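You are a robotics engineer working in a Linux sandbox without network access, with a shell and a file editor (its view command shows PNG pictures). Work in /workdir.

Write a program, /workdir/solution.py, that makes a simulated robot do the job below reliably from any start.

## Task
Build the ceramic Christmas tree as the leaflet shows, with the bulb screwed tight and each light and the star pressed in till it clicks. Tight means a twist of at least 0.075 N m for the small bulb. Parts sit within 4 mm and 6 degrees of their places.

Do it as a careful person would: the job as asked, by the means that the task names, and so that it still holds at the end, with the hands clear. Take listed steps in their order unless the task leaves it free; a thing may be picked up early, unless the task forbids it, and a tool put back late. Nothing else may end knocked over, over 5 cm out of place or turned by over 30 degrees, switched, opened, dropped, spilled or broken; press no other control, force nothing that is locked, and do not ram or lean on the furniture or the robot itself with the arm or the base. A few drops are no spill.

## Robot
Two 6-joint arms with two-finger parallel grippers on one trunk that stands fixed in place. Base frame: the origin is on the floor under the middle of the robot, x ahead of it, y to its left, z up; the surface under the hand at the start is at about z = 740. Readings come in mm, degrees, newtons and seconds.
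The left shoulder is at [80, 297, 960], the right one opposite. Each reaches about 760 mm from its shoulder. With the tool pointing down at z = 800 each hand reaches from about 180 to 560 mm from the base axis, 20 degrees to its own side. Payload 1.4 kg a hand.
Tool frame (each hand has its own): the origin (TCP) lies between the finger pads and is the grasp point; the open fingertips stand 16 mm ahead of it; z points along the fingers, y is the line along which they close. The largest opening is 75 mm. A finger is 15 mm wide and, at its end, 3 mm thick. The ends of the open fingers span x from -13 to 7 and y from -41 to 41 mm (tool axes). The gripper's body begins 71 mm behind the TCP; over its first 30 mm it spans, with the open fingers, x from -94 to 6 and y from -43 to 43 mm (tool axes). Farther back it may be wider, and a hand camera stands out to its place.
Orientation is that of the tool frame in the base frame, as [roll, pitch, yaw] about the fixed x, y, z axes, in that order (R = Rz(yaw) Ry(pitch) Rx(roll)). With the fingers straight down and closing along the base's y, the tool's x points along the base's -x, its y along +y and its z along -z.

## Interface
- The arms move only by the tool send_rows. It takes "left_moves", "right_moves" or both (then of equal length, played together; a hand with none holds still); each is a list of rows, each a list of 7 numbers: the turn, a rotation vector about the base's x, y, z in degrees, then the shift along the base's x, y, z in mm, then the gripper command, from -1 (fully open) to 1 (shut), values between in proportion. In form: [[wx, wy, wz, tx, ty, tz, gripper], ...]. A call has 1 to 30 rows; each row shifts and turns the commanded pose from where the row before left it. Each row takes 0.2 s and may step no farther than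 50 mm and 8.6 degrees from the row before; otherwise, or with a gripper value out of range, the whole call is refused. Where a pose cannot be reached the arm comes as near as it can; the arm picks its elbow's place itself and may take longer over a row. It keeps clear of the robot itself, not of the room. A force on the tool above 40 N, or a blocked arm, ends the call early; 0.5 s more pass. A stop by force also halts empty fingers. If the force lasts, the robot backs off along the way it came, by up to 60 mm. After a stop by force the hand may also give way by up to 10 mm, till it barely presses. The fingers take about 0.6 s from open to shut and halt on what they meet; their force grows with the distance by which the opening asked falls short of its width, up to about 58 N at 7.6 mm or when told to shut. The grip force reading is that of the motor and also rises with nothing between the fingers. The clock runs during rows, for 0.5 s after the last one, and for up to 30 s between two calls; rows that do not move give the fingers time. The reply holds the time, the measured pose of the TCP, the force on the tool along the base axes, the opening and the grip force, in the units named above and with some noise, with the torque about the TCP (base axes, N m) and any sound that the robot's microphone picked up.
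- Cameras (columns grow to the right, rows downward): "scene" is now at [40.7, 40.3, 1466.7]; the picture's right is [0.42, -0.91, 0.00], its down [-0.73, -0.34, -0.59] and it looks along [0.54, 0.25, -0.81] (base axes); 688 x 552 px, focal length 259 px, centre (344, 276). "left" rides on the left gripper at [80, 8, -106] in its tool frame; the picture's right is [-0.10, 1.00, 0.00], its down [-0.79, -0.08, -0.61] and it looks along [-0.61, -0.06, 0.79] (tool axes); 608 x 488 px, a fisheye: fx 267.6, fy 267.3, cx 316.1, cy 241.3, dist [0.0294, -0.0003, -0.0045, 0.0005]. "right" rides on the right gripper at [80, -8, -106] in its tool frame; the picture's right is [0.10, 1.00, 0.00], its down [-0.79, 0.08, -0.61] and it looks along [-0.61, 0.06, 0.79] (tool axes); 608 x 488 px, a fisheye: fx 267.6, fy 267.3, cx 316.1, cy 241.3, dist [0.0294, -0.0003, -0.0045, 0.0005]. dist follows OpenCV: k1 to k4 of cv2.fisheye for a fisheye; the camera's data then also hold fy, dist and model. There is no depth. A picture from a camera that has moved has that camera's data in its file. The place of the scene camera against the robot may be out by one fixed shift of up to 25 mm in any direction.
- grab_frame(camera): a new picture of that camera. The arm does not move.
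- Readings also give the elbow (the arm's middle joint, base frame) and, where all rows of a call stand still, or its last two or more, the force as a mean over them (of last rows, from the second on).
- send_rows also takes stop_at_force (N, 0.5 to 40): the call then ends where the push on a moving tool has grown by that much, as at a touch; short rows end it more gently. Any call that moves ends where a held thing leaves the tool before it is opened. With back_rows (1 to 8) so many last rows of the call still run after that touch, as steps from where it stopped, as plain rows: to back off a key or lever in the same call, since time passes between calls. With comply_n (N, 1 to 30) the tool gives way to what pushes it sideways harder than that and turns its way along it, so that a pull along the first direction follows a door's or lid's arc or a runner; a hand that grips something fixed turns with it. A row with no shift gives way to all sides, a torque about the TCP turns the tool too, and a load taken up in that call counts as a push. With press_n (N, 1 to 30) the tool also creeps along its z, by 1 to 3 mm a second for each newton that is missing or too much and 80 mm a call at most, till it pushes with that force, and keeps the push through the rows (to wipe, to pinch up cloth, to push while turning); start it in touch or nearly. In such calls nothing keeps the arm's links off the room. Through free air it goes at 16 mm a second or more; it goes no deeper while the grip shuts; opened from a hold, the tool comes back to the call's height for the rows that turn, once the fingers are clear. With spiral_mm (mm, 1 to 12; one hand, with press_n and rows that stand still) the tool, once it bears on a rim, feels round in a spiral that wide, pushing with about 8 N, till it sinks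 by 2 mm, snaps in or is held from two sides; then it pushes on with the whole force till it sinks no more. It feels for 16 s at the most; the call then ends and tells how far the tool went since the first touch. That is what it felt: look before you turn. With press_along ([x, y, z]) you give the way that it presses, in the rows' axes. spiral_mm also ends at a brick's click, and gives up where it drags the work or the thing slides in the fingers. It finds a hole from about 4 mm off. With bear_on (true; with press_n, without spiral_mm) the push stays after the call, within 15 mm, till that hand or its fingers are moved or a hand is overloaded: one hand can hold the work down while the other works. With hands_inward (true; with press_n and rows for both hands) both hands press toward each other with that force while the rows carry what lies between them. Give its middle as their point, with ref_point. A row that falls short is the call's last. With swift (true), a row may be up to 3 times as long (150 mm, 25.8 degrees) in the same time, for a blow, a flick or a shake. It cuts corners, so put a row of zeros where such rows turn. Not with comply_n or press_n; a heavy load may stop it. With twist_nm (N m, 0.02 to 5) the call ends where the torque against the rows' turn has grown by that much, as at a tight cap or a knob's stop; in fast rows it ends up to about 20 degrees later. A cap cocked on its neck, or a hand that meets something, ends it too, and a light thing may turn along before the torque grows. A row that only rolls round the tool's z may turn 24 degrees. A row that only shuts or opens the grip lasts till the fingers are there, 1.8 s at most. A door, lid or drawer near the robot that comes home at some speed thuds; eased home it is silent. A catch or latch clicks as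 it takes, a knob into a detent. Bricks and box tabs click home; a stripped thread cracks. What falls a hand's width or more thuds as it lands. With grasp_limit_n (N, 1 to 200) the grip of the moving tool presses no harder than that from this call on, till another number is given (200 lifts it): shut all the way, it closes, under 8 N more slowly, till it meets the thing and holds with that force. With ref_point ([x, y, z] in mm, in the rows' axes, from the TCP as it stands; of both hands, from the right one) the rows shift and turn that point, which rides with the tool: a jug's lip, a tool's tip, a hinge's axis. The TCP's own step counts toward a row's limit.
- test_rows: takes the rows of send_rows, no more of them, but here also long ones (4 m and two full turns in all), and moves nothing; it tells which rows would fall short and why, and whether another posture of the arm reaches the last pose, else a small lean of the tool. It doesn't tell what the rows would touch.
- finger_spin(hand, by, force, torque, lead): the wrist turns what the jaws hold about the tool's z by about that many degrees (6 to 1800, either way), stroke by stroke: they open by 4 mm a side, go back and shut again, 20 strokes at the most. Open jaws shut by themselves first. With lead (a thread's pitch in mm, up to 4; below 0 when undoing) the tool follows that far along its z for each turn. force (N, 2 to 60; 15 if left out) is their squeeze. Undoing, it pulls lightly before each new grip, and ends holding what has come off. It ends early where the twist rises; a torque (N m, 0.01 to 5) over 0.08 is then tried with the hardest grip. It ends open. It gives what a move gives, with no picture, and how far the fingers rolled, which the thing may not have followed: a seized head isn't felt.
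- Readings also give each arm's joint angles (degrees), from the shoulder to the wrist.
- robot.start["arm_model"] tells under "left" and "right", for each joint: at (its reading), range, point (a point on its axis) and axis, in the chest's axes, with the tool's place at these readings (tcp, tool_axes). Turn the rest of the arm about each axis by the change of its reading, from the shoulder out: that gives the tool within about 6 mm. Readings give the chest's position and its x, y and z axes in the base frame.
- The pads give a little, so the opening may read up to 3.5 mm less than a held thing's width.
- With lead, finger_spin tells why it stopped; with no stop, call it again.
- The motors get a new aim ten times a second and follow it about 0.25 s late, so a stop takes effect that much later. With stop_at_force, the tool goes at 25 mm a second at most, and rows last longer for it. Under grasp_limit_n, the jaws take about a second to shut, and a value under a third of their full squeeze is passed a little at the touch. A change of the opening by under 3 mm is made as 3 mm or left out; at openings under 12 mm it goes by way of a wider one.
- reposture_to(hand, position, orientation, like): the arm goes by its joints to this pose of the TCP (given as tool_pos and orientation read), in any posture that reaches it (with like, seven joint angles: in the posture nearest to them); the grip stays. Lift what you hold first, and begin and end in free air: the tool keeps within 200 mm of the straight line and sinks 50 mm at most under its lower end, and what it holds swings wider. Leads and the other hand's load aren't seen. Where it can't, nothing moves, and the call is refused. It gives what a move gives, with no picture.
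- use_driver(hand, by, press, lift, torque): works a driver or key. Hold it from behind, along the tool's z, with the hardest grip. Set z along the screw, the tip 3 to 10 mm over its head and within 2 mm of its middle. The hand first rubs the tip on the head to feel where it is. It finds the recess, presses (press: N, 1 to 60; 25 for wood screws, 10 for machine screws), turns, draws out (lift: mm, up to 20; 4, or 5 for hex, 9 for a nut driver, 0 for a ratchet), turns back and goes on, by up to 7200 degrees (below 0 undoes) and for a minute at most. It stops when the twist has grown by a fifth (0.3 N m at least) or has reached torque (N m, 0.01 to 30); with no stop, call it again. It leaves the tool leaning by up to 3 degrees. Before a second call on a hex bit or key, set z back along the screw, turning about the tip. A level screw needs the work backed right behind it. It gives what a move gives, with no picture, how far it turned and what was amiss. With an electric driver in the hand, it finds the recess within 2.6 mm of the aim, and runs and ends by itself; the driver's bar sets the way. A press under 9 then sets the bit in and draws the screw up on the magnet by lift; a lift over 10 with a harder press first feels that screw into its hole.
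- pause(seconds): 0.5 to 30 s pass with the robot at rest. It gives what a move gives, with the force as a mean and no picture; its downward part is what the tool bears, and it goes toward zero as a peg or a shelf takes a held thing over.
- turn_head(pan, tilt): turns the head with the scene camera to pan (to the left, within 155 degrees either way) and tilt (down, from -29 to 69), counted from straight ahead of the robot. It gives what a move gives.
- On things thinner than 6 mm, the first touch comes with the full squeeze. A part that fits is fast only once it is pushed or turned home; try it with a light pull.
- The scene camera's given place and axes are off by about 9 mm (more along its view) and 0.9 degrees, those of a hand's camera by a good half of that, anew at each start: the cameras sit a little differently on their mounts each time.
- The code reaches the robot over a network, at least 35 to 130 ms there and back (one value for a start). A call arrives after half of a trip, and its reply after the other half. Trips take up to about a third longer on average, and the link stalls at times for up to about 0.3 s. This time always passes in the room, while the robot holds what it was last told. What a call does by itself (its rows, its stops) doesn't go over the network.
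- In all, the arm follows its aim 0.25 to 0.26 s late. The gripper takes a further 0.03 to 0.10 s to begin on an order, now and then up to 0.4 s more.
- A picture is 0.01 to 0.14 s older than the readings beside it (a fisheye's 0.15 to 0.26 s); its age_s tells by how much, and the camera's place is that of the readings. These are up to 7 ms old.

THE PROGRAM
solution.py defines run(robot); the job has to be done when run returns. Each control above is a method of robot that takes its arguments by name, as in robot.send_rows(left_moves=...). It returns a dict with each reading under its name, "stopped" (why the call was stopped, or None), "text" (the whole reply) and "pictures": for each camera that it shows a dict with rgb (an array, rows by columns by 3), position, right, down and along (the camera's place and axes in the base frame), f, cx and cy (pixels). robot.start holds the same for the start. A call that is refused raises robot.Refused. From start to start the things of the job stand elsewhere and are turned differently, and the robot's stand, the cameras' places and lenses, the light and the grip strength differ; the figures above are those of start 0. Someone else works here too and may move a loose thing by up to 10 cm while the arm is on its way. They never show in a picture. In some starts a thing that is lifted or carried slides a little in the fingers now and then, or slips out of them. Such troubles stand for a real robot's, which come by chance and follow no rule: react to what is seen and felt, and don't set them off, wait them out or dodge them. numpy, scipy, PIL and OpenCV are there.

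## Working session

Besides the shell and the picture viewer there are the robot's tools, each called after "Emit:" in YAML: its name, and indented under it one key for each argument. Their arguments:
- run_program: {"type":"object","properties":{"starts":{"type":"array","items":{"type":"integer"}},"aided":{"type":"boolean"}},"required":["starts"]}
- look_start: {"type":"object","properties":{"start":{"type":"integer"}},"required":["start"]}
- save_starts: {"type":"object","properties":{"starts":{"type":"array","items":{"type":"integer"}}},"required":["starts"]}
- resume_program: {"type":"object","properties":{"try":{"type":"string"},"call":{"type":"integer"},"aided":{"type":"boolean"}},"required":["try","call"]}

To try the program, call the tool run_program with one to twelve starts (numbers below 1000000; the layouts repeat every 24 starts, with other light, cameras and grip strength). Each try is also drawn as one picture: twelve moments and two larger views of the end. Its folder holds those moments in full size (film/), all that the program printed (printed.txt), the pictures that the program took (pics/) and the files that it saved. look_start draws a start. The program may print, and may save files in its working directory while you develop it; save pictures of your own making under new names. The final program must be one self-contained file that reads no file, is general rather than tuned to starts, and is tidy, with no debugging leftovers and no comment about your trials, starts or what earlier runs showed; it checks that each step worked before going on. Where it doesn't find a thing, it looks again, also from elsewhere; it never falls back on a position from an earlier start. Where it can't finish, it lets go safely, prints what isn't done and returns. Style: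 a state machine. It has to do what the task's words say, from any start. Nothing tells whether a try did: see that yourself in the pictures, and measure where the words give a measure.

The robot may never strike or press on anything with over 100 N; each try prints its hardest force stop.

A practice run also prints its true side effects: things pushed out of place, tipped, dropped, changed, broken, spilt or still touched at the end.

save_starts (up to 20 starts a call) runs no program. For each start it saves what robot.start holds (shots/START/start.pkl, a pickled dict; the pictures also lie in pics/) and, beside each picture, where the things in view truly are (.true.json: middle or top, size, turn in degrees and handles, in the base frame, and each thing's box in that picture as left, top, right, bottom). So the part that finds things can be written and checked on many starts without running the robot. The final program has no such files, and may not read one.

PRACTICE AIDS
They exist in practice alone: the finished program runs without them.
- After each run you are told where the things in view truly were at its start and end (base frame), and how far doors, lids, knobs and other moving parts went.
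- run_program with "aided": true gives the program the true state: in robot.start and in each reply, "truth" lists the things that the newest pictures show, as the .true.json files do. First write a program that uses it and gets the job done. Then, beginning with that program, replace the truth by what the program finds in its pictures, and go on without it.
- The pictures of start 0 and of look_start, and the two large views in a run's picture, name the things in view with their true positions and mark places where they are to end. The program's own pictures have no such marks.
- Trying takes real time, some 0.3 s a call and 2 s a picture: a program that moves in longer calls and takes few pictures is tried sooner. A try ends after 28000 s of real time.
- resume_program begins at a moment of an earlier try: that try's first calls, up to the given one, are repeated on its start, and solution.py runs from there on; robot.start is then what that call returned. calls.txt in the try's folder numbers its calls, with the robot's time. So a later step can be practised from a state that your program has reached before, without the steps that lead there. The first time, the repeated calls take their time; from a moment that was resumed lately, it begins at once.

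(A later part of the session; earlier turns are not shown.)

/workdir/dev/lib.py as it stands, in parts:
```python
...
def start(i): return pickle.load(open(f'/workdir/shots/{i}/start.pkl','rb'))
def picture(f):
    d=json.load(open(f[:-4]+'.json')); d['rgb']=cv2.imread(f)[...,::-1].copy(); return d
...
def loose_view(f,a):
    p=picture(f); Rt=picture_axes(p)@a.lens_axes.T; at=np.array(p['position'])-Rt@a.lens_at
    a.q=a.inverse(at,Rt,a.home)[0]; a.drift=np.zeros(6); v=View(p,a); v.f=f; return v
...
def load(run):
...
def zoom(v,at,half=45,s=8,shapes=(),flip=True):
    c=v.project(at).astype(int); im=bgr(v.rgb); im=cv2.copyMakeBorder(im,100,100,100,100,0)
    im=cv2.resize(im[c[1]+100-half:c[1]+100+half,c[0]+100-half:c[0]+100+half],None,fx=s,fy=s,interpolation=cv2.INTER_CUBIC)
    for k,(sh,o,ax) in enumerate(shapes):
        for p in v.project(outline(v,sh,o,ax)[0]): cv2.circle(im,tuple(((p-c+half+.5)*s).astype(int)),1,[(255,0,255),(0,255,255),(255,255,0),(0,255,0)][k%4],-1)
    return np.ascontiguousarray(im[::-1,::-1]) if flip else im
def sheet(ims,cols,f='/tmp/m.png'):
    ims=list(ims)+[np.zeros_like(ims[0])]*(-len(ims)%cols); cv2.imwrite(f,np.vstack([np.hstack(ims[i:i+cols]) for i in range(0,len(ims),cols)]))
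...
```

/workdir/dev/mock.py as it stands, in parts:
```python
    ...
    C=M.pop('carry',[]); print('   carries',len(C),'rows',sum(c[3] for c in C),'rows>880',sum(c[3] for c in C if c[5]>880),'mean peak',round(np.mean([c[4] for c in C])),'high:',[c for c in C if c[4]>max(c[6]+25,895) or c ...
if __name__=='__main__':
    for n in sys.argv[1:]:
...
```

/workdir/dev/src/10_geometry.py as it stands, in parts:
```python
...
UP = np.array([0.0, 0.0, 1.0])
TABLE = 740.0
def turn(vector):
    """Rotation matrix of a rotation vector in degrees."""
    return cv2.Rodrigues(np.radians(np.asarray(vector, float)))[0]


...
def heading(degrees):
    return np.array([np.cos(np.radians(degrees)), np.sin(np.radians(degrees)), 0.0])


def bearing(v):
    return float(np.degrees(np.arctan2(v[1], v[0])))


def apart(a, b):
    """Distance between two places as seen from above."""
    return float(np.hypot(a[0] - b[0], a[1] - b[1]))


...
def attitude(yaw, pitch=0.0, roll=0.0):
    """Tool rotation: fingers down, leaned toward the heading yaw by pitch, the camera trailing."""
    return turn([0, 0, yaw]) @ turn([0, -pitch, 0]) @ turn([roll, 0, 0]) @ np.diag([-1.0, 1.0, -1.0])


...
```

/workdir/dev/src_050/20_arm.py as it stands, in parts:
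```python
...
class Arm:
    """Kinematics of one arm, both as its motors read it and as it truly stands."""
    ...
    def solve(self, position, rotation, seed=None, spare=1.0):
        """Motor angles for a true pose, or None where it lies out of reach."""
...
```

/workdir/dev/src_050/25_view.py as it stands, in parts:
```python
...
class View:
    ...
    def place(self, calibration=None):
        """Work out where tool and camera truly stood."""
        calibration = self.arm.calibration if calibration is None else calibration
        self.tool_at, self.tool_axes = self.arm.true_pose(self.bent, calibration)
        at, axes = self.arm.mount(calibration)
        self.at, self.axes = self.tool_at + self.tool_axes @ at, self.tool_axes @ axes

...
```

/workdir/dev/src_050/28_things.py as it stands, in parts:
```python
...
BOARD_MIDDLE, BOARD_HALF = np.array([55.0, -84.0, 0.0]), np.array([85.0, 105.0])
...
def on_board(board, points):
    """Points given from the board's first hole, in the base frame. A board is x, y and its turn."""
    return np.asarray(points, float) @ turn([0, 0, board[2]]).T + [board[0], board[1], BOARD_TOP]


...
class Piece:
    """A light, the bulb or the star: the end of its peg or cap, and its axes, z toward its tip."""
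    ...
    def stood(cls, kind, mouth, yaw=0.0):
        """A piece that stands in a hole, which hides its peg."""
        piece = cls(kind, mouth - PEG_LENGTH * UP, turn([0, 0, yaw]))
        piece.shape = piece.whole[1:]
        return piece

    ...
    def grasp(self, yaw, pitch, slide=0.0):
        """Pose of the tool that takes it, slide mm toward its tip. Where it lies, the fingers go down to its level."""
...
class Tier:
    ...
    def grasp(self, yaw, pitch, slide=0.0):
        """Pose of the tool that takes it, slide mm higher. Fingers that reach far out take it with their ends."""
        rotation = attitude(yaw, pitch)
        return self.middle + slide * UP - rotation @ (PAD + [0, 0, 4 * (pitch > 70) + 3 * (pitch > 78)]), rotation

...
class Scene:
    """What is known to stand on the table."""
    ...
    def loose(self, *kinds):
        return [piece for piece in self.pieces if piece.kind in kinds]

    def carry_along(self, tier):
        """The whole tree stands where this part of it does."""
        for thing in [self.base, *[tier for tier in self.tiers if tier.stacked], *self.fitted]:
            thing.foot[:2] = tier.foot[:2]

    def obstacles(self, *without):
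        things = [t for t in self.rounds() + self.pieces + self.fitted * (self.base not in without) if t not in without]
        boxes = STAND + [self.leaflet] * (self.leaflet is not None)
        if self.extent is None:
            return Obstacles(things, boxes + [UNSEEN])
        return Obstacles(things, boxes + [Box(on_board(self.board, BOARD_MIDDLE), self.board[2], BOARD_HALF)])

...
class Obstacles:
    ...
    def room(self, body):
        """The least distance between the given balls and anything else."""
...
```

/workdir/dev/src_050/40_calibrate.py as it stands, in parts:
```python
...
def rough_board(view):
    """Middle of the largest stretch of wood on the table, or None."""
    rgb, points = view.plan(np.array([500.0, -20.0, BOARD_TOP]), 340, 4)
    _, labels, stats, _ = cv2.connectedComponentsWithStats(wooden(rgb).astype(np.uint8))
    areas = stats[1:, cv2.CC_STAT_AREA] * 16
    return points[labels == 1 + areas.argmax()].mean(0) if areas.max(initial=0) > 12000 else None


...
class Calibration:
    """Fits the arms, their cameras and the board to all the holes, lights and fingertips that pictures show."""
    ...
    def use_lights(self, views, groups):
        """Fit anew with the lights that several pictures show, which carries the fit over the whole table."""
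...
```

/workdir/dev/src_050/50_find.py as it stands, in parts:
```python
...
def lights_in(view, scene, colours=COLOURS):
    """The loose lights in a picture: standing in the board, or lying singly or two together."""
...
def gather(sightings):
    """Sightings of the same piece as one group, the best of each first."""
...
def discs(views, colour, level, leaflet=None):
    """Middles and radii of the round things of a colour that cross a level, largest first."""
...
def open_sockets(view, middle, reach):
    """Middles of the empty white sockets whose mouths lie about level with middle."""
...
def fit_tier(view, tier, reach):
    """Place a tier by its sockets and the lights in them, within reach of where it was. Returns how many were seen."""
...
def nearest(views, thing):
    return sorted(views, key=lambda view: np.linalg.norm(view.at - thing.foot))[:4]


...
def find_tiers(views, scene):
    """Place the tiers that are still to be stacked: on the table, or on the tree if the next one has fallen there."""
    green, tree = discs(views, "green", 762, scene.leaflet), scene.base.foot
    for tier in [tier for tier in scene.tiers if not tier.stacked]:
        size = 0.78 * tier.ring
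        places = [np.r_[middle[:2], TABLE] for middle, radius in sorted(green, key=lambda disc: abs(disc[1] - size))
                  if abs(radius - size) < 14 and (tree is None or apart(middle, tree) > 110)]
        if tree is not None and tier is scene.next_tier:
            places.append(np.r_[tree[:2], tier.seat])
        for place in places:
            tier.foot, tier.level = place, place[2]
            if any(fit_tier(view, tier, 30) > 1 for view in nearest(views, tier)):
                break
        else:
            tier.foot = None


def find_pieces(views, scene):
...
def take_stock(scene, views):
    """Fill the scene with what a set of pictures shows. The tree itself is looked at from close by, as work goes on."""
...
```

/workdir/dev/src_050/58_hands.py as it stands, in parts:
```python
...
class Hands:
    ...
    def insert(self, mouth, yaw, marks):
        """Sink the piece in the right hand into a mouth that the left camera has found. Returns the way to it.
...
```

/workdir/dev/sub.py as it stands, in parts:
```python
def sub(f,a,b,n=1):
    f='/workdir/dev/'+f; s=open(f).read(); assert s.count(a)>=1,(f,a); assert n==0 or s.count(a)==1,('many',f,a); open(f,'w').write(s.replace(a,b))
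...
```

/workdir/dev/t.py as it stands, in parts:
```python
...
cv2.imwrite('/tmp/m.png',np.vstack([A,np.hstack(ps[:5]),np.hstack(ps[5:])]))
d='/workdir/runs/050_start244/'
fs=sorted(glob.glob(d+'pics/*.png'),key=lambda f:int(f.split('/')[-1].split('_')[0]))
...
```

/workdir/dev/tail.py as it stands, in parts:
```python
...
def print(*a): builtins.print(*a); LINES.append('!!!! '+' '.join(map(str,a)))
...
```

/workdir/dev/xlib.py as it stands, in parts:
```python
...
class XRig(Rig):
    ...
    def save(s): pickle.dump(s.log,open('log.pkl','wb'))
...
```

```bash
cd /workdir/dev; cat ../runs/050_start242/printed.txt | cut -c1-150; cat > /tmp/a242.py <<'E'
import sys; sys.path.insert(0,'/workdir/dev')
from lib import *
import lib
run='050_start242'
fs=sorted([f for f in glob.glob(f'/workdir/runs/{run}/pics/*.png') if 'scene' not in f],key=lambda f:int(os.path.basename(f).split('_')[0]))
names=[os.path.basename(f)[:-4] for f in fs]
# surveys: runs of 4 right followed by 6 left
S=[i for i in range(len(names)-9) if all('right' in n for n in names[i:i+4]) and all('left' in n for n in names[i+4:i+10])]
print([(names[i],names[i+9]) for i in S])
from PIL import Image, ImageDraw
W=Image.new('RGB',(608*4,488*len(S)))
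for r,i in enumerate(S):
    for c,k in enumerate((5,6,7,8)):
        im=Image.open(fs[i+k]).convert('RGB'); ImageDraw.Draw(im).text((5,5),names[i+k],fill=(255,0,0)); W.paste(im,(608*c,488*r))
W.resize((W.width*2//3,W.height*2//3)).save('/tmp/m.png')
E
python3 /tmp/a242.py
```

```text
present: the red light is not well in the fingers
stack: the small tier is not to be seen
stack: the small tier is not to be seen
stack: the small tier is not to be seen
stack: the small tier is not to be seen
The tree is built.
[('064_right', '086_left'), ('463_right', '482_left'), ('915_right', '935_left'), ('974_right', '994_left'), ('1005_right', '1024_left')]
```

View /tmp/m.png

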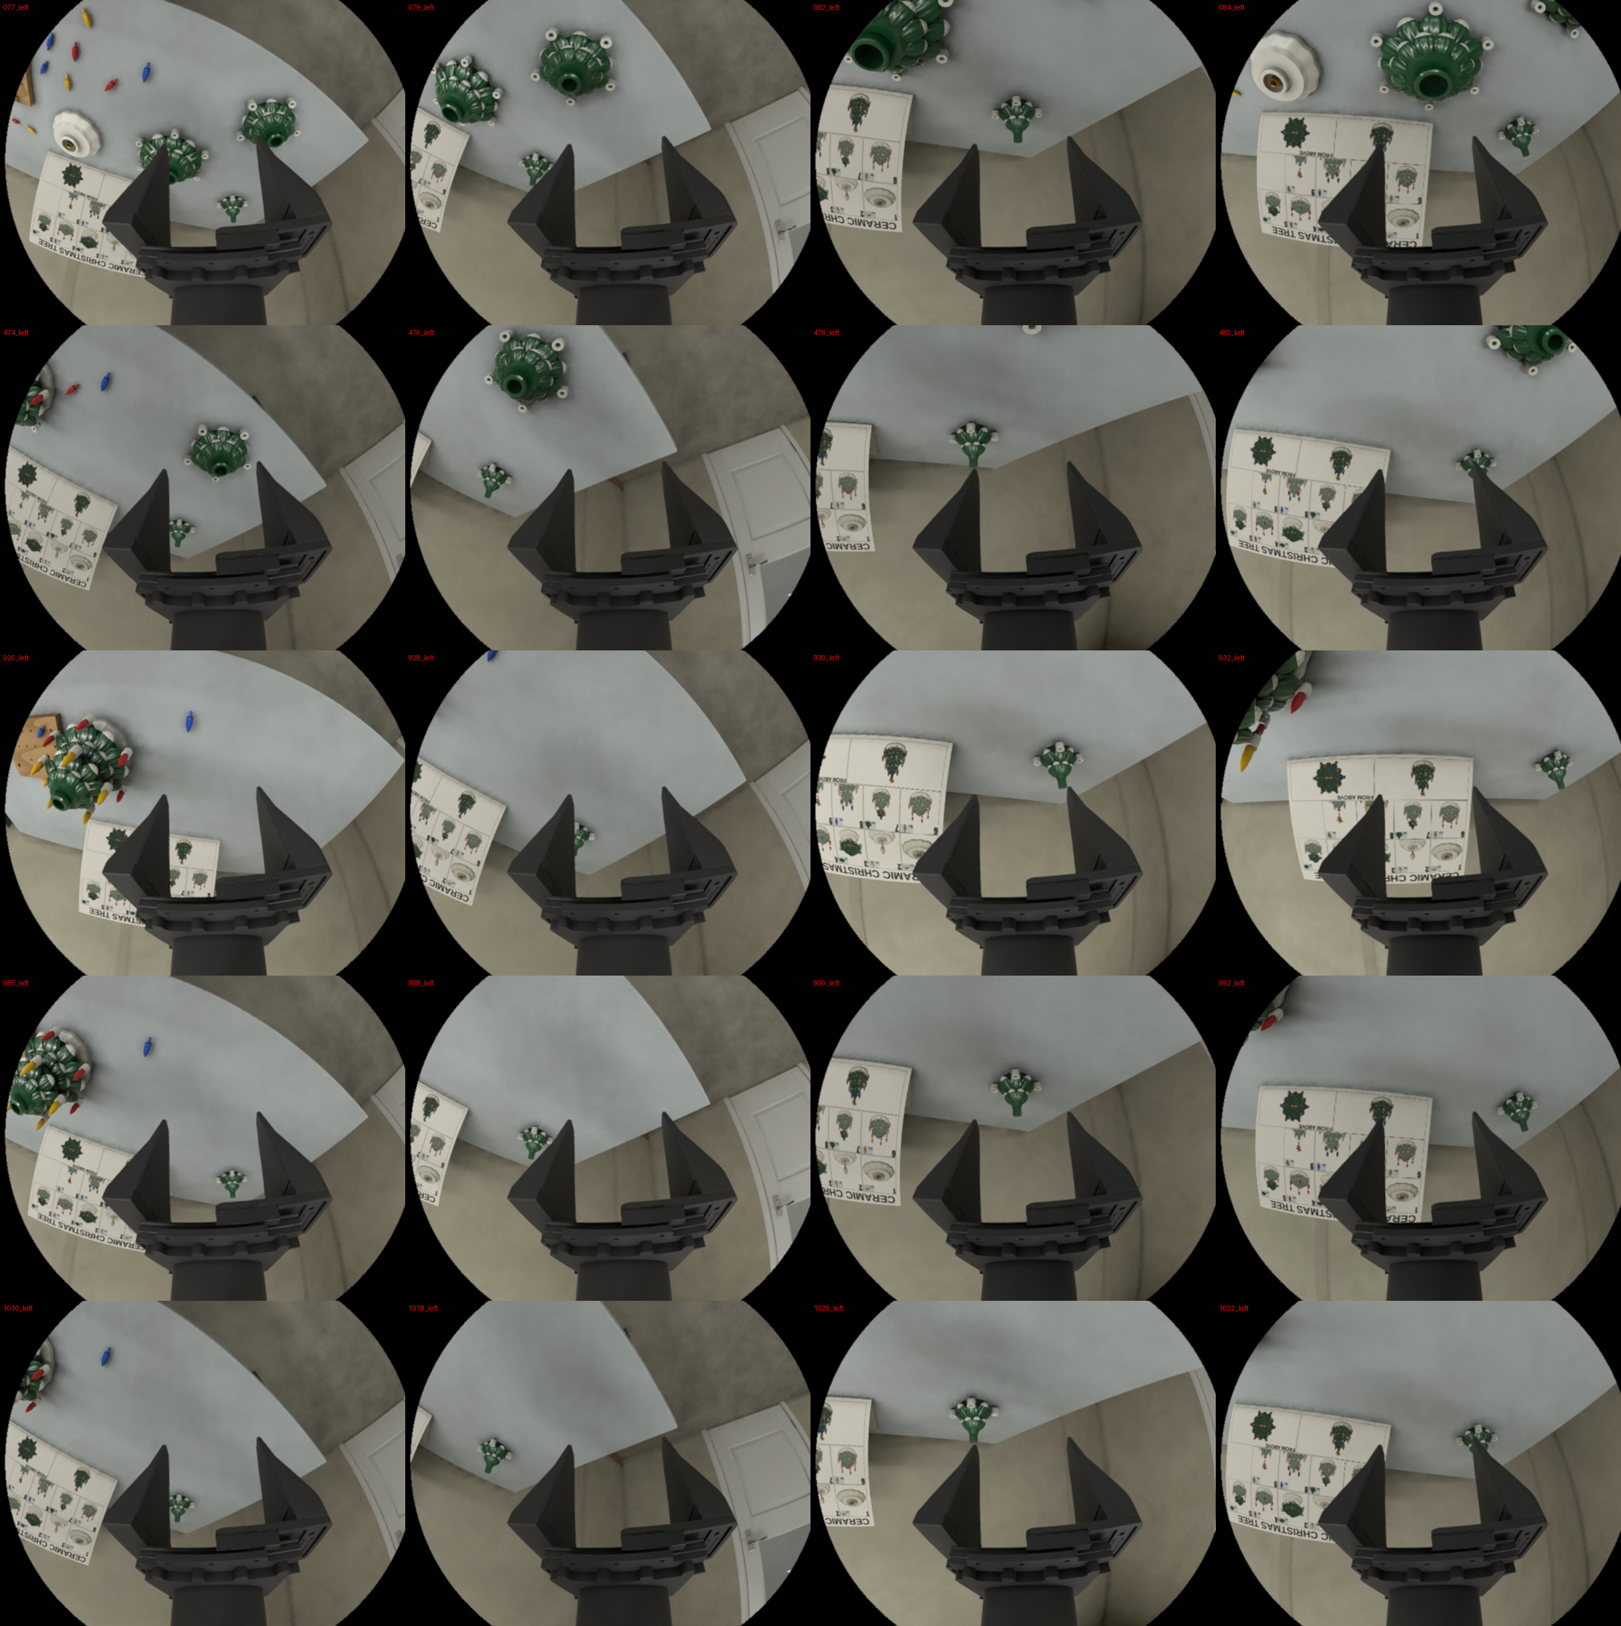

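```bash
cd /workdir/dev; cat src/40_calibrate.py | sed -n '1,200p'; sed -n '1,70p' src/25_view.py; ls ../shots | tr '\n' ' '
```

```text
# ---------------------------------------------------------------- calibration

FINGERTIPS = np.array([[5.5, -39.0, 16.0], [5.5, 39.0, 16.0]])


def wooden(rgb):
    red, green, blue = np.moveaxis(rgb, -1, 0)
    return (red > 1.4 * blue) & (red < 3.6 * blue) & (red > 1.08 * green) & (red < 1.7 * green)


def rough_board(view):
    """Middle of the largest stretch of wood on the table, or None."""
    rgb, points = view.plan(np.array([500.0, -20.0, BOARD_TOP]), 340, 4)
    _, labels, stats, _ = cv2.connectedComponentsWithStats(wooden(rgb).astype(np.uint8))
    areas = stats[1:, cv2.CC_STAT_AREA] * 16
    return points[labels == 1 + areas.argmax()].mean(0) if areas.max(initial=0) > 12000 else None


def dark_holes(view, middle, reach):
    """Middles of the small dark holes in wood, level with the board's top."""
    rgb, points = view.plan(np.r_[middle[:2], BOARD_TOP], reach, 1.0)
    ring = np.array([cv2.filter2D(rgb, -1, disc(8.0, 1.0, 5.0, k)) for k in range(6)]) + 1
    red = ring[..., 0]
    wood = wooden(ring).all(0) & (red.min(0) > 0.72 * red.max(0))
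    score = 1 - cv2.filter2D(rgb[..., 0], -1, disc(2.8, 1.0)) / red.mean(0)
    return peaks(np.where(cv2.dilate(wood.astype(np.uint8), np.ones((3, 3))) > 0, score, 0), points, 0.22, 11)


def match_board(holes):
    """Which of the board's holes these are: their places, their numbers and the board. Or None."""
    best, flat = None, holes[:, :2] @ [1, 1j]
    grid = BOARD_HOLES[:, :2] @ [1, 1j]
    for a in flat:
        for b in flat:
            scale = (b - a) / (grid[2] - grid[0])
            if not 0.82 < abs(scale) < 1.2 or abs(np.angle(scale, deg=True)) > 60:
                continue
            for origin in grid[[0, 1, 6, 7, 11]]:
                local = (flat - a) / scale + origin
                for limit in (11, 7, 3):
                    distance = np.abs(local[:, None] - grid)
                    number, near = distance.argmin(1), distance.min(1) < limit
                    if near.sum() < 10:
                        break
                    terms = np.c_[flat.real, flat.imag, np.ones(len(flat))]
                    local = terms @ np.linalg.lstsq(terms[near], grid[number[near]], rcond=None)[0]
                else:
                    if best is None or near.sum() > best[0].sum():
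                        best = near, number
    if best is None:
        return None
    near, number = best
    seen, known = flat[near], grid[number[near]]
    angle = np.angle(np.sum((seen - seen.mean()) * np.conj(known - known.mean())))
    origin = seen.mean() - known.mean() * np.exp(1j * angle)
    return holes[near], number[near], np.array([origin.real, origin.imag, np.degrees(angle)])


def fingertips(views):
    """Pixels of the two open fingers' ends: what stays dark in all the views. Or None."""
    top, left = 160, 200
    bright = np.sort([view.rgb.max(2)[top:300, left:440] for view in views], 0)[-2]
    bright = cv2.resize(bright, None, fx=4, fy=4, interpolation=cv2.INTER_CUBIC)
    dark = bright < (np.percentile(bright, 5) + np.median(bright)) / 2
    _, labels, stats, _ = cv2.connectedComponentsWithStats(dark.astype(np.uint8))
    tips = []
    for label in 1 + np.argsort(-stats[1:, cv2.CC_STAT_AREA])[:2]:
        rows, columns = np.nonzero(labels[:stats[label, cv2.CC_STAT_TOP] + 8] == label)
        tips.append([(columns.mean() - 1.5) / 4 + left, (rows.mean() - 1.5) / 4 + top])
    tips = np.array(sorted(tips))
    return tips if len(tips) == 2 and 115 < tips[1, 0] - tips[0, 0] < 175 else None


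def viewpoints(arm, target, count):
    """Motor angles, as unlike each other as may be, from which the camera sees the target."""
    random, found = np.random.default_rng(0), []
    for _ in range(250):
        yaw = bearing(target - arm.foot) + random.uniform(-85, 85)
        rotation = attitude(yaw, random.uniform(-15, 50), random.uniform(-25, 25))
        camera = target - unit(rotation @ [-0.22, 0, 1]) * random.uniform(200, 300)
        position = camera - rotation @ arm.mount()[0]
        if min(position[2], camera[2]) > 885 and position[0] < 540:
            q = arm.solve(position, rotation, spare=3)
            if q is not None and q[3] > -50:
                found.append(q)
    chosen = found[:1]
    while len(chosen) < min(count, len(found)):
        chosen.append(max(found, key=lambda q: min(np.linalg.norm((q - c) * [2, 1, 1, 1, 1, 0.5]) for c in chosen)))
    return sorted(chosen, key=lambda q: q[0])


class Calibration:
    """Fits the arms, their cameras and the board to all the holes, lights and fingertips that pictures show."""

    def __init__(self, arms, views, middle):
        self.arms, self.board, self.marks, self.sightings, self.tips = arms, None, np.zeros((0, 3)), [], []
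        for view in views:
            match = match_board(dark_holes(view, middle[view.arm], 190))
            if match is not None:
                self.sightings.append((view, view.project(match[0]), match[1]))
                self.board = match[2]
        if any(sum(view.arm is arm for view, _, _ in self.sightings) < 3 for arm in arms):
            raise Trouble("the board's holes are not seen well enough")
        self.adjust(views)
        self.use_holes(views, 4)
        for arm in arms:
            own = [view for view in views if view.arm is arm]
            self.tips += [(own[0], pixels) for pixels in [fingertips(own)] if pixels is not None]
        if self.use_holes(views, 4) > 1.5 or len(self.sightings) < 0.6 * len(views):
            raise Trouble("the pictures of the board disagree")

    def use_holes(self, views, within, more=()):
        """Fit anew to the holes that lie near their expected places. Returns the mean error in pixels."""
        self.sightings = list(more)
        for view in views:
            holes = dark_holes(view, on_board(self.board, BOARD_MIDDLE), 135)
            distance = cdist(holes, on_board(self.board, BOARD_HOLES))
            near = distance.min(1) < within
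            if near.sum() > 4:
                self.sightings.append((view, view.project(holes[near]), distance.argmin(1)[near]))
        return self.adjust(views)

    def use_lights(self, views, groups):
        """Fit anew with the lights that several pictures show, which carries the fit over the whole table."""
        groups = [[light for light in group if light.part > 0.9 and abs(wrap(light.yaw - group[0].yaw)) < 30]
                  for group in groups if group[0].lying]
        groups = [group for group in groups if len(group) > 2]
        self.marks = np.array([group[0].middle for group in groups]).reshape(-1, 3)
        more = []
        for view in views:
            seen = {len(BOARD_HOLES) + k: light.middle
                    for k, group in enumerate(groups) for light in group if light.view is view}
            more += [(view, view.project(list(seen.values())), list(seen))] if seen else []
        self.use_holes(views, 13, more)

    def adjust(self, views):
        def residual(x):
            calibrations = dict(zip(self.arms, x[:34].reshape(2, 17)))
            points = np.vstack([on_board(x[34:37], BOARD_HOLES), np.c_[x[37:].reshape(-1, 2), self.marks[:, 2]]])
            parts = [c / SPREAD for c in calibrations.values()]
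            for view, pixels, numbers in self.sightings:
                view.place(calibrations[view.arm])
                parts.append((view.project(points[numbers]) - pixels).ravel())
            for view, pixels in self.tips:
                view.place(calibrations[view.arm])
                parts.append(2 * (view.project(view.tool_at + FINGERTIPS @ view.tool_axes.T) - pixels).ravel())
            return np.concatenate(parts)

        x = np.concatenate([*[arm.calibration for arm in self.arms], self.board, self.marks[:, :2].ravel()])
        step = np.r_[SPREAD / 100, SPREAD / 100, np.full(len(x) - 34, 0.05)]
        for tolerance in (100, 20, 5, 2, 1.5, 1.5):
            r = residual(x)
            jac = np.array([residual(x + e) - r for e in np.diag(step)]).T
            weight = np.r_[np.ones(34), 1 / (1 + (r[34:] / tolerance) ** 2)]
            x = x - step * np.linalg.solve((jac.T * weight) @ jac, (jac.T * weight) @ r)
        self.board = x[34:37]
        for arm, calibration in zip(self.arms, x[:34].reshape(2, 17)):
            arm.calibration = calibration
        errors = residual(x)[34:]
        for view in views:
            view.place()
        return np.abs(errors).mean()


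# ---------------------------------------------------------------- pictures

class View:
    """One picture of a hand's fisheye camera, with the pose it was taken from."""

    def __init__(self, picture, arm):
        self.arm, self.rgb = arm, np.asarray(picture["rgb"], np.float32)
        self.focal = np.array([picture["f"], picture["fy"]], float)
        self.centre = np.array([picture["cx"], picture["cy"]], float)
        self.dist = np.array(picture["dist"], float)
        q = arm.inverse(arm.forward(arm.q)[0], picture_axes(picture) @ arm.lens_axes.T, arm.q)[0]
        self.bent = q + arm.bend(q, arm.drift) - YIELD * arm.effort()
        self.place()
        if arm.gains is None:
            arm.gains = white_balance(self)
        self.rgb = self.rgb * arm.gains

    def place(self, calibration=None):
        """Work out where tool and camera truly stood."""
        calibration = self.arm.calibration if calibration is None else calibration
        self.tool_at, self.tool_axes = self.arm.true_pose(self.bent, calibration)
        at, axes = self.arm.mount(calibration)
        self.at, self.axes = self.tool_at + self.tool_axes @ at, self.tool_axes @ axes

    def stretch(self, angle):
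        k, square = self.dist, angle * angle
        return 1 + square * (k[0] + square * (k[1] + square * (k[2] + square * k[3])))

    def project(self, points):
        local = (np.asarray(points, float) - self.at) @ self.axes
        radius = np.hypot(local[..., 0], local[..., 1])
        angle = np.minimum(np.arctan2(radius, local[..., 2]), 1.6)
        scale = angle * self.stretch(angle) / np.maximum(radius, 1e-9)
        return local[..., :2] * scale[..., None] * self.focal + self.centre

    def rays(self, pixels):
        flat = (np.asarray(pixels, float) - self.centre) / self.focal
        radius = np.linalg.norm(flat, axis=-1)
        angle = radius
        for _ in range(5):
            angle = radius / self.stretch(angle)
        scale = np.sin(angle) / np.maximum(radius, 1e-9)
        return np.concatenate([flat * scale[..., None], np.cos(angle)[..., None]], -1) @ self.axes.T

    def on_level(self, pixels, z):
        rays = self.rays(pixels)
        return self.at + rays * ((z - self.at[2]) / np.minimum(rays[..., 2], -1e-3))[..., None]

    def sample(self, points):
        """Colours seen at an array (rows by columns) of points."""
        pixels = self.project(points).astype(np.float32)
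        return cv2.remap(self.rgb, pixels[..., 0], pixels[..., 1], cv2.INTER_LINEAR)

    def plan(self, middle, reach, step):
        """The level through middle as seen from above, and the point under each of its pixels."""
        span = np.arange(-reach, reach + step / 2, step)
        points = np.stack([*np.meshgrid(span, span, indexing="ij"), np.zeros((len(span),) * 2)], -1) + middle
        return self.sample(points), points


def white_balance(view):
    """Gains that make the table a neutral grey."""
    patch = view.plan(np.array([480.0, 130.0, TABLE]), 180, 5)[0].reshape(-1, 3)
    level = patch.mean(1)
    grey = patch[(level > 90) & (level < 245) & (np.ptp(patch, axis=1) < 0.3 * level)]
    white = np.median(grey, 0) if len(grey) > 100 else np.ones(3)
    return (white.mean() / white).astype(np.float32)

0 1 10 11 12 13 14 15 16 17 18 19 2 20 21 22 23 26 3 39 4 5 50 6 63 7 8 9 
```

```bash
cd /workdir/dev; cat > replay.py <<'E'
# surveys of an unlogged run, with the calibration redone from its pictures
from lib import *
def replay(run):
    st=int(run.split('start')[1])%24
    fs=sorted([f for f in glob.glob(f'/workdir/runs/{run}/pics/*.png') if 'scene' not in f and not os.path.basename(f).startswith('000')],key=lambda f:int(os.path.basename(f).split('_')[0]))
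    names=[os.path.basename(f)[:-4] for f in fs]
    s=dict(start(st)); s['pictures']={n:picture(f'/workdir/runs/{run}/pics/000_{n}.png') for n in ('left','right')}
    A={}
    for n in ('left','right'):
        s0=start(st); A[n]=Arm(n,s0)
    side=lambda f:f[:-4].split('_')[-1]
    V=[loose_view(f,A[side(f)]) for f in fs[:20]]
    middle={A['left']:rough_board(V[0]),A['right']:rough_board(V[10])}
    views=V[1:10]+V[11:20]; c=Calibration(tuple(A.values()),views,middle)
    S=[i for i in range(20,len(names)-9) if all('right' in n for n in names[i:i+4]) and all('left' in n for n in names[i+4:i+10])]
    sc=Scene(); sc.board=c.board
    sur=[[loose_view(f,A[side(f)]) for f in fs[i:i+10]] for i in S]
    c.use_lights(views+sur[0],gather([l for v in views+sur[0] for l in lights_in(v,sc)])); sc.board=c.board
    for ss in sur:
        for v in ss: v.place()
    return sc,sur
if __name__=='__main__':
    sc,sur=replay(sys.argv[1]); take_stock(sc,sur[0]); print([t.foot for t in sc.tiers])
    pickle.dump((sc,sur),open('/tmp/%s.pkl'%sys.argv[1],'wb'))
    t=sc.tiers[2]
    for ss in sur:
        g=discs(ss,'green',762,sc.leaflet); print(os.path.basename(ss[0].f),[(m[:2].round(),round(r)) for m,r in g])
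        for m,r in g:
            if m[0]>620 and m[1]>650:
                t.foot=np.r_[m[:2],TABLE]
                for v in nearest(ss,t):
                    t.foot=np.r_[m[:2],TABLE]; mk=open_sockets(v,t.foot+t.mouth*UP,t.ring+40)
                    print('    ',os.path.basename(v.f),round(np.linalg.norm(v.at-t.foot)),len(mk),fit_tier(v,t,30),t.foot)
E
time python3 replay.py 050_start242
```

```text
[array([574.05, 467.69, 738.89]), array([380.23, 623.08, 739.78]), array([702.49, 723.22, 741.73])]
064_right.png [(array([571., 471.]), 76), (array([380., 624.]), 54), (array([696., 724.]), 37)]
     082_left.png 390 3 3 [702.49 723.22 741.73]
     084_left.png 480 2 2 [703.64 727.18 740.36]
     079_left.png 555 1 0 [696. 724. 740.]
     086_left.png 601 0 0 [696. 724. 740.]
463_right.png [(array([495., 204.]), 55), (array([379., 621.]), 53), (array([702., 728.]), 34)]
     478_left.png 401 1 0 [702.29 728.   740.  ]
     480_left.png 481 1 0 [702.29 728.   740.  ]
     476_left.png 563 0 0 [702.29 728.   740.  ]
     482_left.png 596 0 0 [702.29 728.   740.  ]
915_right.png [(array([499., 196.]), 49), (array([702., 728.]), 34), (array([522.,  54.]), 25)]
     930_left.png 402 1 0 [702.22 727.56 740.  ]
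     932_left.png 511 0 0 [702.22 727.56 740.  ]
     928_left.png 539 0 0 [702.22 727.56 740.  ]
     935_left.png 626 0 0 [702.22 727.56 740.  ]
974_right.png [(array([492., 192.]), 49), (array([700., 727.]), 35)]
     990_left.png 395 1 0 [699.6 726.8 740. ]
     992_left.png 487 1 0 [699.6 726.8 740. ]
     988_left.png 558 0 0 [699.6 726.8 740. ]
     994_left.png 608 0 0 [699.6 726.8 740. ]
1005_right.png [(array([479., 203.]), 48), (array([700., 725.]), 34), (array([481.,  59.]), 24)]
     1020_left.png 396 1 0 [699.56 724.89 740.  ]
     1022_left.png 476 2 2 [701.53 724.52 739.52]
     1018_left.png 559 0 0 [699.56 724.89 740.  ]
     1024_left.png 593 0 0 [699.56 724.89 740.  ]
real	0m28.455s
user	0m34.093s
sys	0m0.512s
```

```bash
cd /workdir/dev; python3 - <<'E'
from sub import *
sub('src/50_find.py','''    """Place the tiers that are still to be stacked: on the table, or on the tree if the next one has fallen there."""
''','''    """Place the tiers that are still to be stacked: on the table, or on the tree if the next one has fallen there.

    A tier whose sockets cannot be made out is placed roughly by its green, till a hand comes to look at it closely.
    """
''')
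sub('src/50_find.py','''        else:
            tier.foot = None
''','''        else:
            tier.foot, tier.level = next((place for place in places if place[2] == TABLE), None), TABLE
''')
E
cat > /tmp/b244.py <<'E'
import sys; sys.path.insert(0,'/workdir/dev')
from replay import *
sc,sur=replay('050_start244'); take_stock(sc,sur[0])
print(sc.base.foot,[t.foot for t in sc.tiers],sc.board)
sc.base.foot=np.array([415,232,TABLE])
for t in sc.tiers:
    t.foot=np.array([415,232,t.seat]); t.level=t.seat; t.stacked=True; t.filled=list(range(t.count))
for t in sc.tiers[:1]:
    for v in nearest(sur[-1],t): print(fit_tier(v,t,20),t.foot,t.yaw)
sc.carry_along(sc.tiers[0]); sc.fitted=[Piece.stood('bulb',sc.base.foot+55*UP)]
for ss in sur[-5:]:
    take_stock(sc,ss); print(os.path.basename(ss[0].f),sc.board,[(p.kind,p.middle.round(),round(p.yaw),round(apart(p.middle,sc.base.foot))) for p in sc.pieces])
A={v.arm.name:v.arm for v in sur[0]}
for p in sc.pieces: p.view=None
pickle.dump((sc,A['left'],A['right']),open('/tmp/s244.pkl','wb'))
p=sc.loose('blue')[0]
ims=[]
for ss in sur[-4:]:
    for v in sorted(ss,key=lambda v:np.linalg.norm(v.at-p.middle))[:3]:
        try: ims.append(cv2.resize(zoom(v,p.middle,60,4),(480,480)))
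        except Exception as e: print(e)
sheet(ims,4)
E
python3 /tmp/b244.py
```

```text
[473.46 354.67 740.  ] [array([451.76, 569.83, 735.16]), array([297.66, 772.82, 738.07]), array([495.84, 810.28, 735.7 ])] [335.09 118.38   1.76]
0 [415. 232. 775.] 6.576282243535697
0 [415. 232. 775.] 6.576282243535697
4 [403.61 244.27 774.12] -2.5217492988663075
3 [402.66 239.33 773.01] -2.1972802066568913
1282_right.png [347.87 132.26   2.41] [('star', array([470., 102., 784.]), 92, 152), ('blue', array([353., 172., 746.]), -51, 83)]
1312_right.png [346.54 132.92   2.16] [('star', array([470., 104., 784.]), 92, 151), ('blue', array([353., 174., 746.]), -50, 82)]
1343_right.png [349.76 132.57   2.05] [('star', array([471., 105., 784.]), 94, 151), ('blue', array([353., 173., 746.]), -51, 83), ('yellow', array([587., 399., 746.]), 62, 244)]
1373_right.png [346.83 132.57   2.47] [('star', array([469., 102., 784.]), 91, 152), ('blue', array([353., 173., 746.]), -51, 83)]
1404_right.png [347.8  132.65   2.45] [('star', array([470., 103., 784.]), 92, 152), ('blue', array([353., 172., 746.]), -51, 84)]
OpenCV(4.12.0) /io/opencv/modules/imgproc/src/resize.cpp:4208: error: (-215:Assertion failed) !ssize.empty() in function 'resize'

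OpenCV(4.12.0) /io/opencv/modules/imgproc/src/resize.cpp:4208: error: (-215:Assertion failed) !ssize.empty() in function 'resize'

OpenCV(4.12.0) /io/opencv/modules/imgproc/src/resize.cpp:4208: error: (-215:Assertion failed) !ssize.empty() in function 'resize'

OpenCV(4.12.0) /io/opencv/modules/imgproc/src/resize.cpp:4208: error: (-215:Assertion failed) !ssize.empty() in function 'resize'

OpenCV(4.12.0) /io/opencv/modules/imgproc/src/resize.cpp:4208: error: (-215:Assertion failed) !ssize.empty() in function 'resize'
```

View /tmp/m.png

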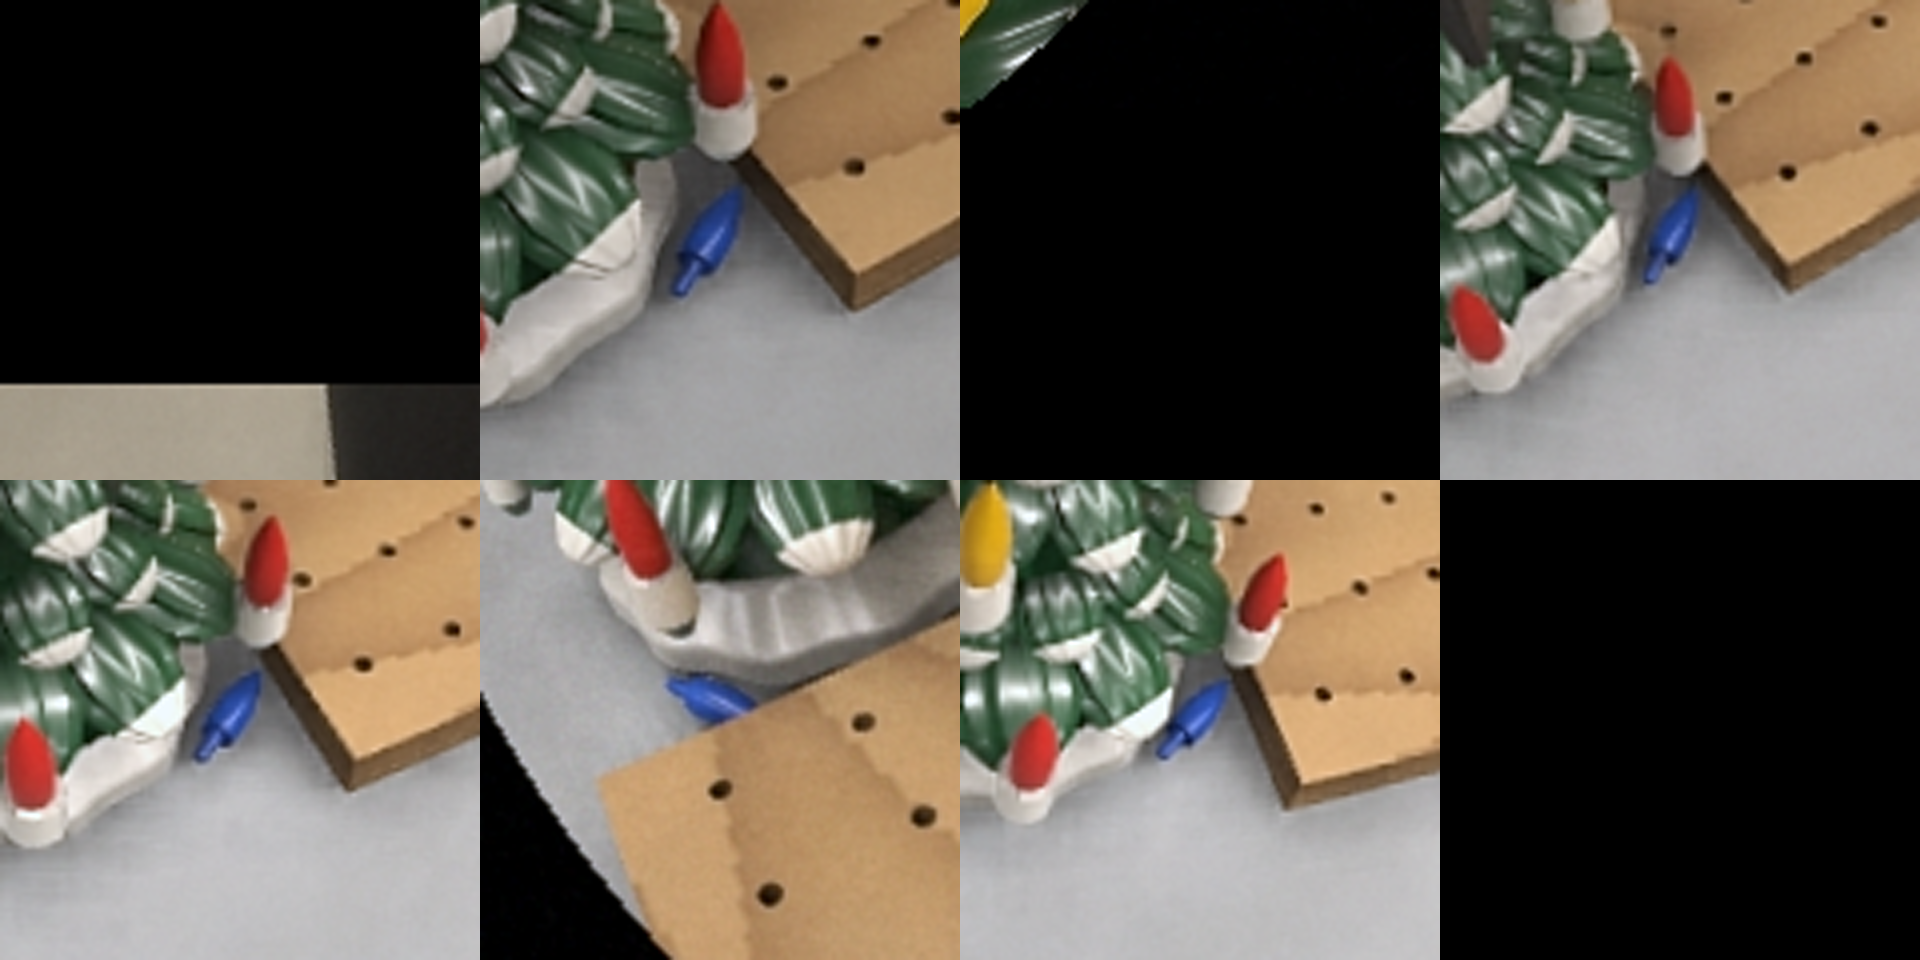

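```bash
cd /workdir/dev; cat > /tmp/c244.py <<'E'
import sys; sys.path.insert(0,'/workdir/dev')
from lib import *
import time
sc,L,R=pickle.load(open('/tmp/s244.pkl','rb')); p=sc.loose('blue')[0]; ob=sc.obstacles(p); print(p.middle,p.yaw,sc.base.foot,on_board(sc.board,BOARD_MIDDLE+[-85,105,0]),[t.yaw for t in sc.tiers],L.foot,R.foot)
t0=time.time(); res=[]
for arm in (L,R):
  for side,pitch,spin,beyond in itertools.product(range(-80,81,10),(25,35,45,55,62),(90,-90,60,-60,120,-120),(19,14,9,5)):
    out=heading(bearing(p.middle-arm.foot)+side); rot=attitude(bearing(out),pitch)@turn([0,0,spin])
    pos=p.middle+beyond*out-rot@[3,0,16]
    hand=arm.hand(pos+4*UP,rot,0); r=ob.room(hand)
    if r>-2:
        q=arm.solve(pos,rot,spare=1.5)
        if q is not None:
            up=min(ob.room(arm.hand(pos+h*UP,rot,0)) for h in (15,30,45))
            sl=min(ob.room(arm.hand(pos+h*UP-2*h*out,rot,0)) for h in (12,20,30,45))
            res.append((round(r,1),arm.name,side,pitch,spin,beyond,round(up,1),round(sl,1),round(ob.room(np.array([[*(p.middle-25*out+11*UP),0]])),1)))
print(len(res),time.time()-t0)
for r in sorted(res,key=lambda r:-r[0]-0.3*r[5])[:25]: print(r)
res=[]
for arm in (L,R):
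  for skew,pitch,slide,way in itertools.product(range(-90,91,15),(-35,-25,-10,10,25,35,45,50,55),(0,-7,7,-14),(0,180)):
    gap=13 if slide==-14 else 38 if abs(skew)>60 else p.width+10+0.2*abs(skew)
    pos,rot=p.grasp(p.yaw+way+skew,pitch,slide); r=ob.room(arm.hand(pos+4*UP,rot,gap))
    if r>-8 and arm.solve(pos,rot,spare=1.5) is not None: res.append((round(r,1),arm.name,skew,pitch,slide,way))
for r in sorted(res,reverse=True)[:15]: print(r)
E
python3 /tmp/c244.py
```

```text
[352.66 171.72 745.85] -51.4521772402204 [402.66 239.33 740.  ] [316.93 152.36 758.4 ] [-2.1972802066568913, 25.714263084038024, -24.020978041393864] [ 60.  300.  919.1] [  60.  -300.   919.1]
139 2.337428092956543
(np.float64(1.9), 'left', 60, 55, 60, 9, np.float64(-9.1), np.float64(-43.3), np.float64(3.9))
(np.float64(3.1), 'right', -20, 35, -120, 5, np.float64(-6.2), np.float64(-30.6), np.float64(3.2))
(np.float64(1.8), 'right', -20, 55, 60, 9, np.float64(-9.1), np.float64(-42.2), np.float64(3.2))
(np.float64(-1.3), 'right', 50, 62, -60, 19, np.float64(-11.7), np.float64(-4.3), np.float64(-1.5))
(np.float64(1.6), 'right', 10, 55, -60, 9, np.float64(-9.2), np.float64(-0.0), np.float64(-1.5))
(np.float64(2.7), 'left', 60, 55, 60, 5, np.float64(-5.3), np.float64(-46.5), np.float64(3.9))
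(np.float64(-0.4), 'right', 40, 55, -60, 14, np.float64(-11.3), np.float64(-0.0), np.float64(-1.5))
(np.float64(2.2), 'right', -20, 55, 60, 5, np.float64(-5.4), np.float64(-45.4), np.float64(3.2))
(np.float64(2.2), 'right', -10, 35, -120, 5, np.float64(-6.6), np.float64(-18.8), np.float64(-0.1))
(np.float64(1.0), 'right', 0, 45, 90, 9, np.float64(-10.0), np.float64(-2.0), np.float64(-1.5))
(np.float64(0.9), 'left', 80, 45, 90, 9, np.float64(-9.9), np.float64(-1.9), np.float64(-1.5))
(np.float64(0.6), 'left', 70, 55, 60, 9, np.float64(-9.3), np.float64(-29.6), np.float64(0.5))
(np.float64(1.8), 'right', 0, 45, -90, 5, np.float64(-5.9), np.float64(-7.8), np.float64(-1.5))
(np.float64(0.6), 'right', 0, 45, -120, 9, np.float64(-10.0), np.float64(-16.0), np.float64(-1.5))
(np.float64(1.7), 'right', 0, 45, -60, 5, np.float64(-7.9), np.float64(-1.9), np.float64(-1.5))
(np.float64(1.7), 'right', 10, 45, -60, 5, np.float64(-7.9), np.float64(-3.0), np.float64(-1.5))
(np.float64(1.6), 'left', 30, 45, 60, 5, np.float64(-5.3), np.float64(-41.5), np.float64(16.1))
(np.float64(1.5), 'right', 20, 45, 90, 5, np.float64(-8.4), np.float64(-2.4), np.float64(-1.5))
(np.float64(0.3), 'right', -10, 55, 60, 9, np.float64(-9.3), np.float64(-25.5), np.float64(-0.1))
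(np.float64(1.4), 'right', -50, 45, 60, 5, np.float64(-5.3), np.float64(-51.4), np.float64(15.3))
(np.float64(0.2), 'right', 0, 55, -60, 9, np.float64(-9.4), np.float64(-4.6), np.float64(-1.5))
(np.float64(0.2), 'right', 10, 45, -60, 9, np.float64(-9.4), np.float64(0.1), np.float64(-1.5))
(np.float64(1.4), 'right', 20, 45, -60, 5, np.float64(-7.4), np.float64(-3.0), np.float64(-1.5))
(np.float64(0.2), 'right', 20, 55, -60, 9, np.float64(-9.0), np.float64(-0.5), np.float64(-1.5))
(np.float64(0.1), 'right', 0, 35, -120, 9, np.float64(-10.4), np.float64(-0.3), np.float64(-1.5))
(np.float64(-3.0), 'right', -75, 50, 0, 180)
(np.float64(-3.0), 'left', 90, 55, -14, 0)
(np.float64(-3.0), 'left', -75, 50, 0, 180)
(np.float64(-3.0), 'left', -90, 55, -14, 180)
(np.float64(-3.1), 'right', 90, 55, -14, 0)
(np.float64(-3.1), 'right', -90, 55, -14, 180)
(np.float64(-3.7), 'right', -75, 55, -14, 180)
(np.float64(-3.7), 'left', -75, 55, -14, 180)
(np.float64(-3.8), 'left', 90, -35, -14, 180)
(np.float64(-3.8), 'left', -45, -25, -7, 0)
(np.float64(-3.8), 'left', -45, -25, -14, 0)
(np.float64(-3.8), 'left', -75, -25, -14, 0)
(np.float64(-3.8), 'left', -90, -35, -14, 0)
(np.float64(-4.1), 'right', -60, 55, 0, 180)
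(np.float64(-4.1), 'right', -75, 55, 0, 180)
```

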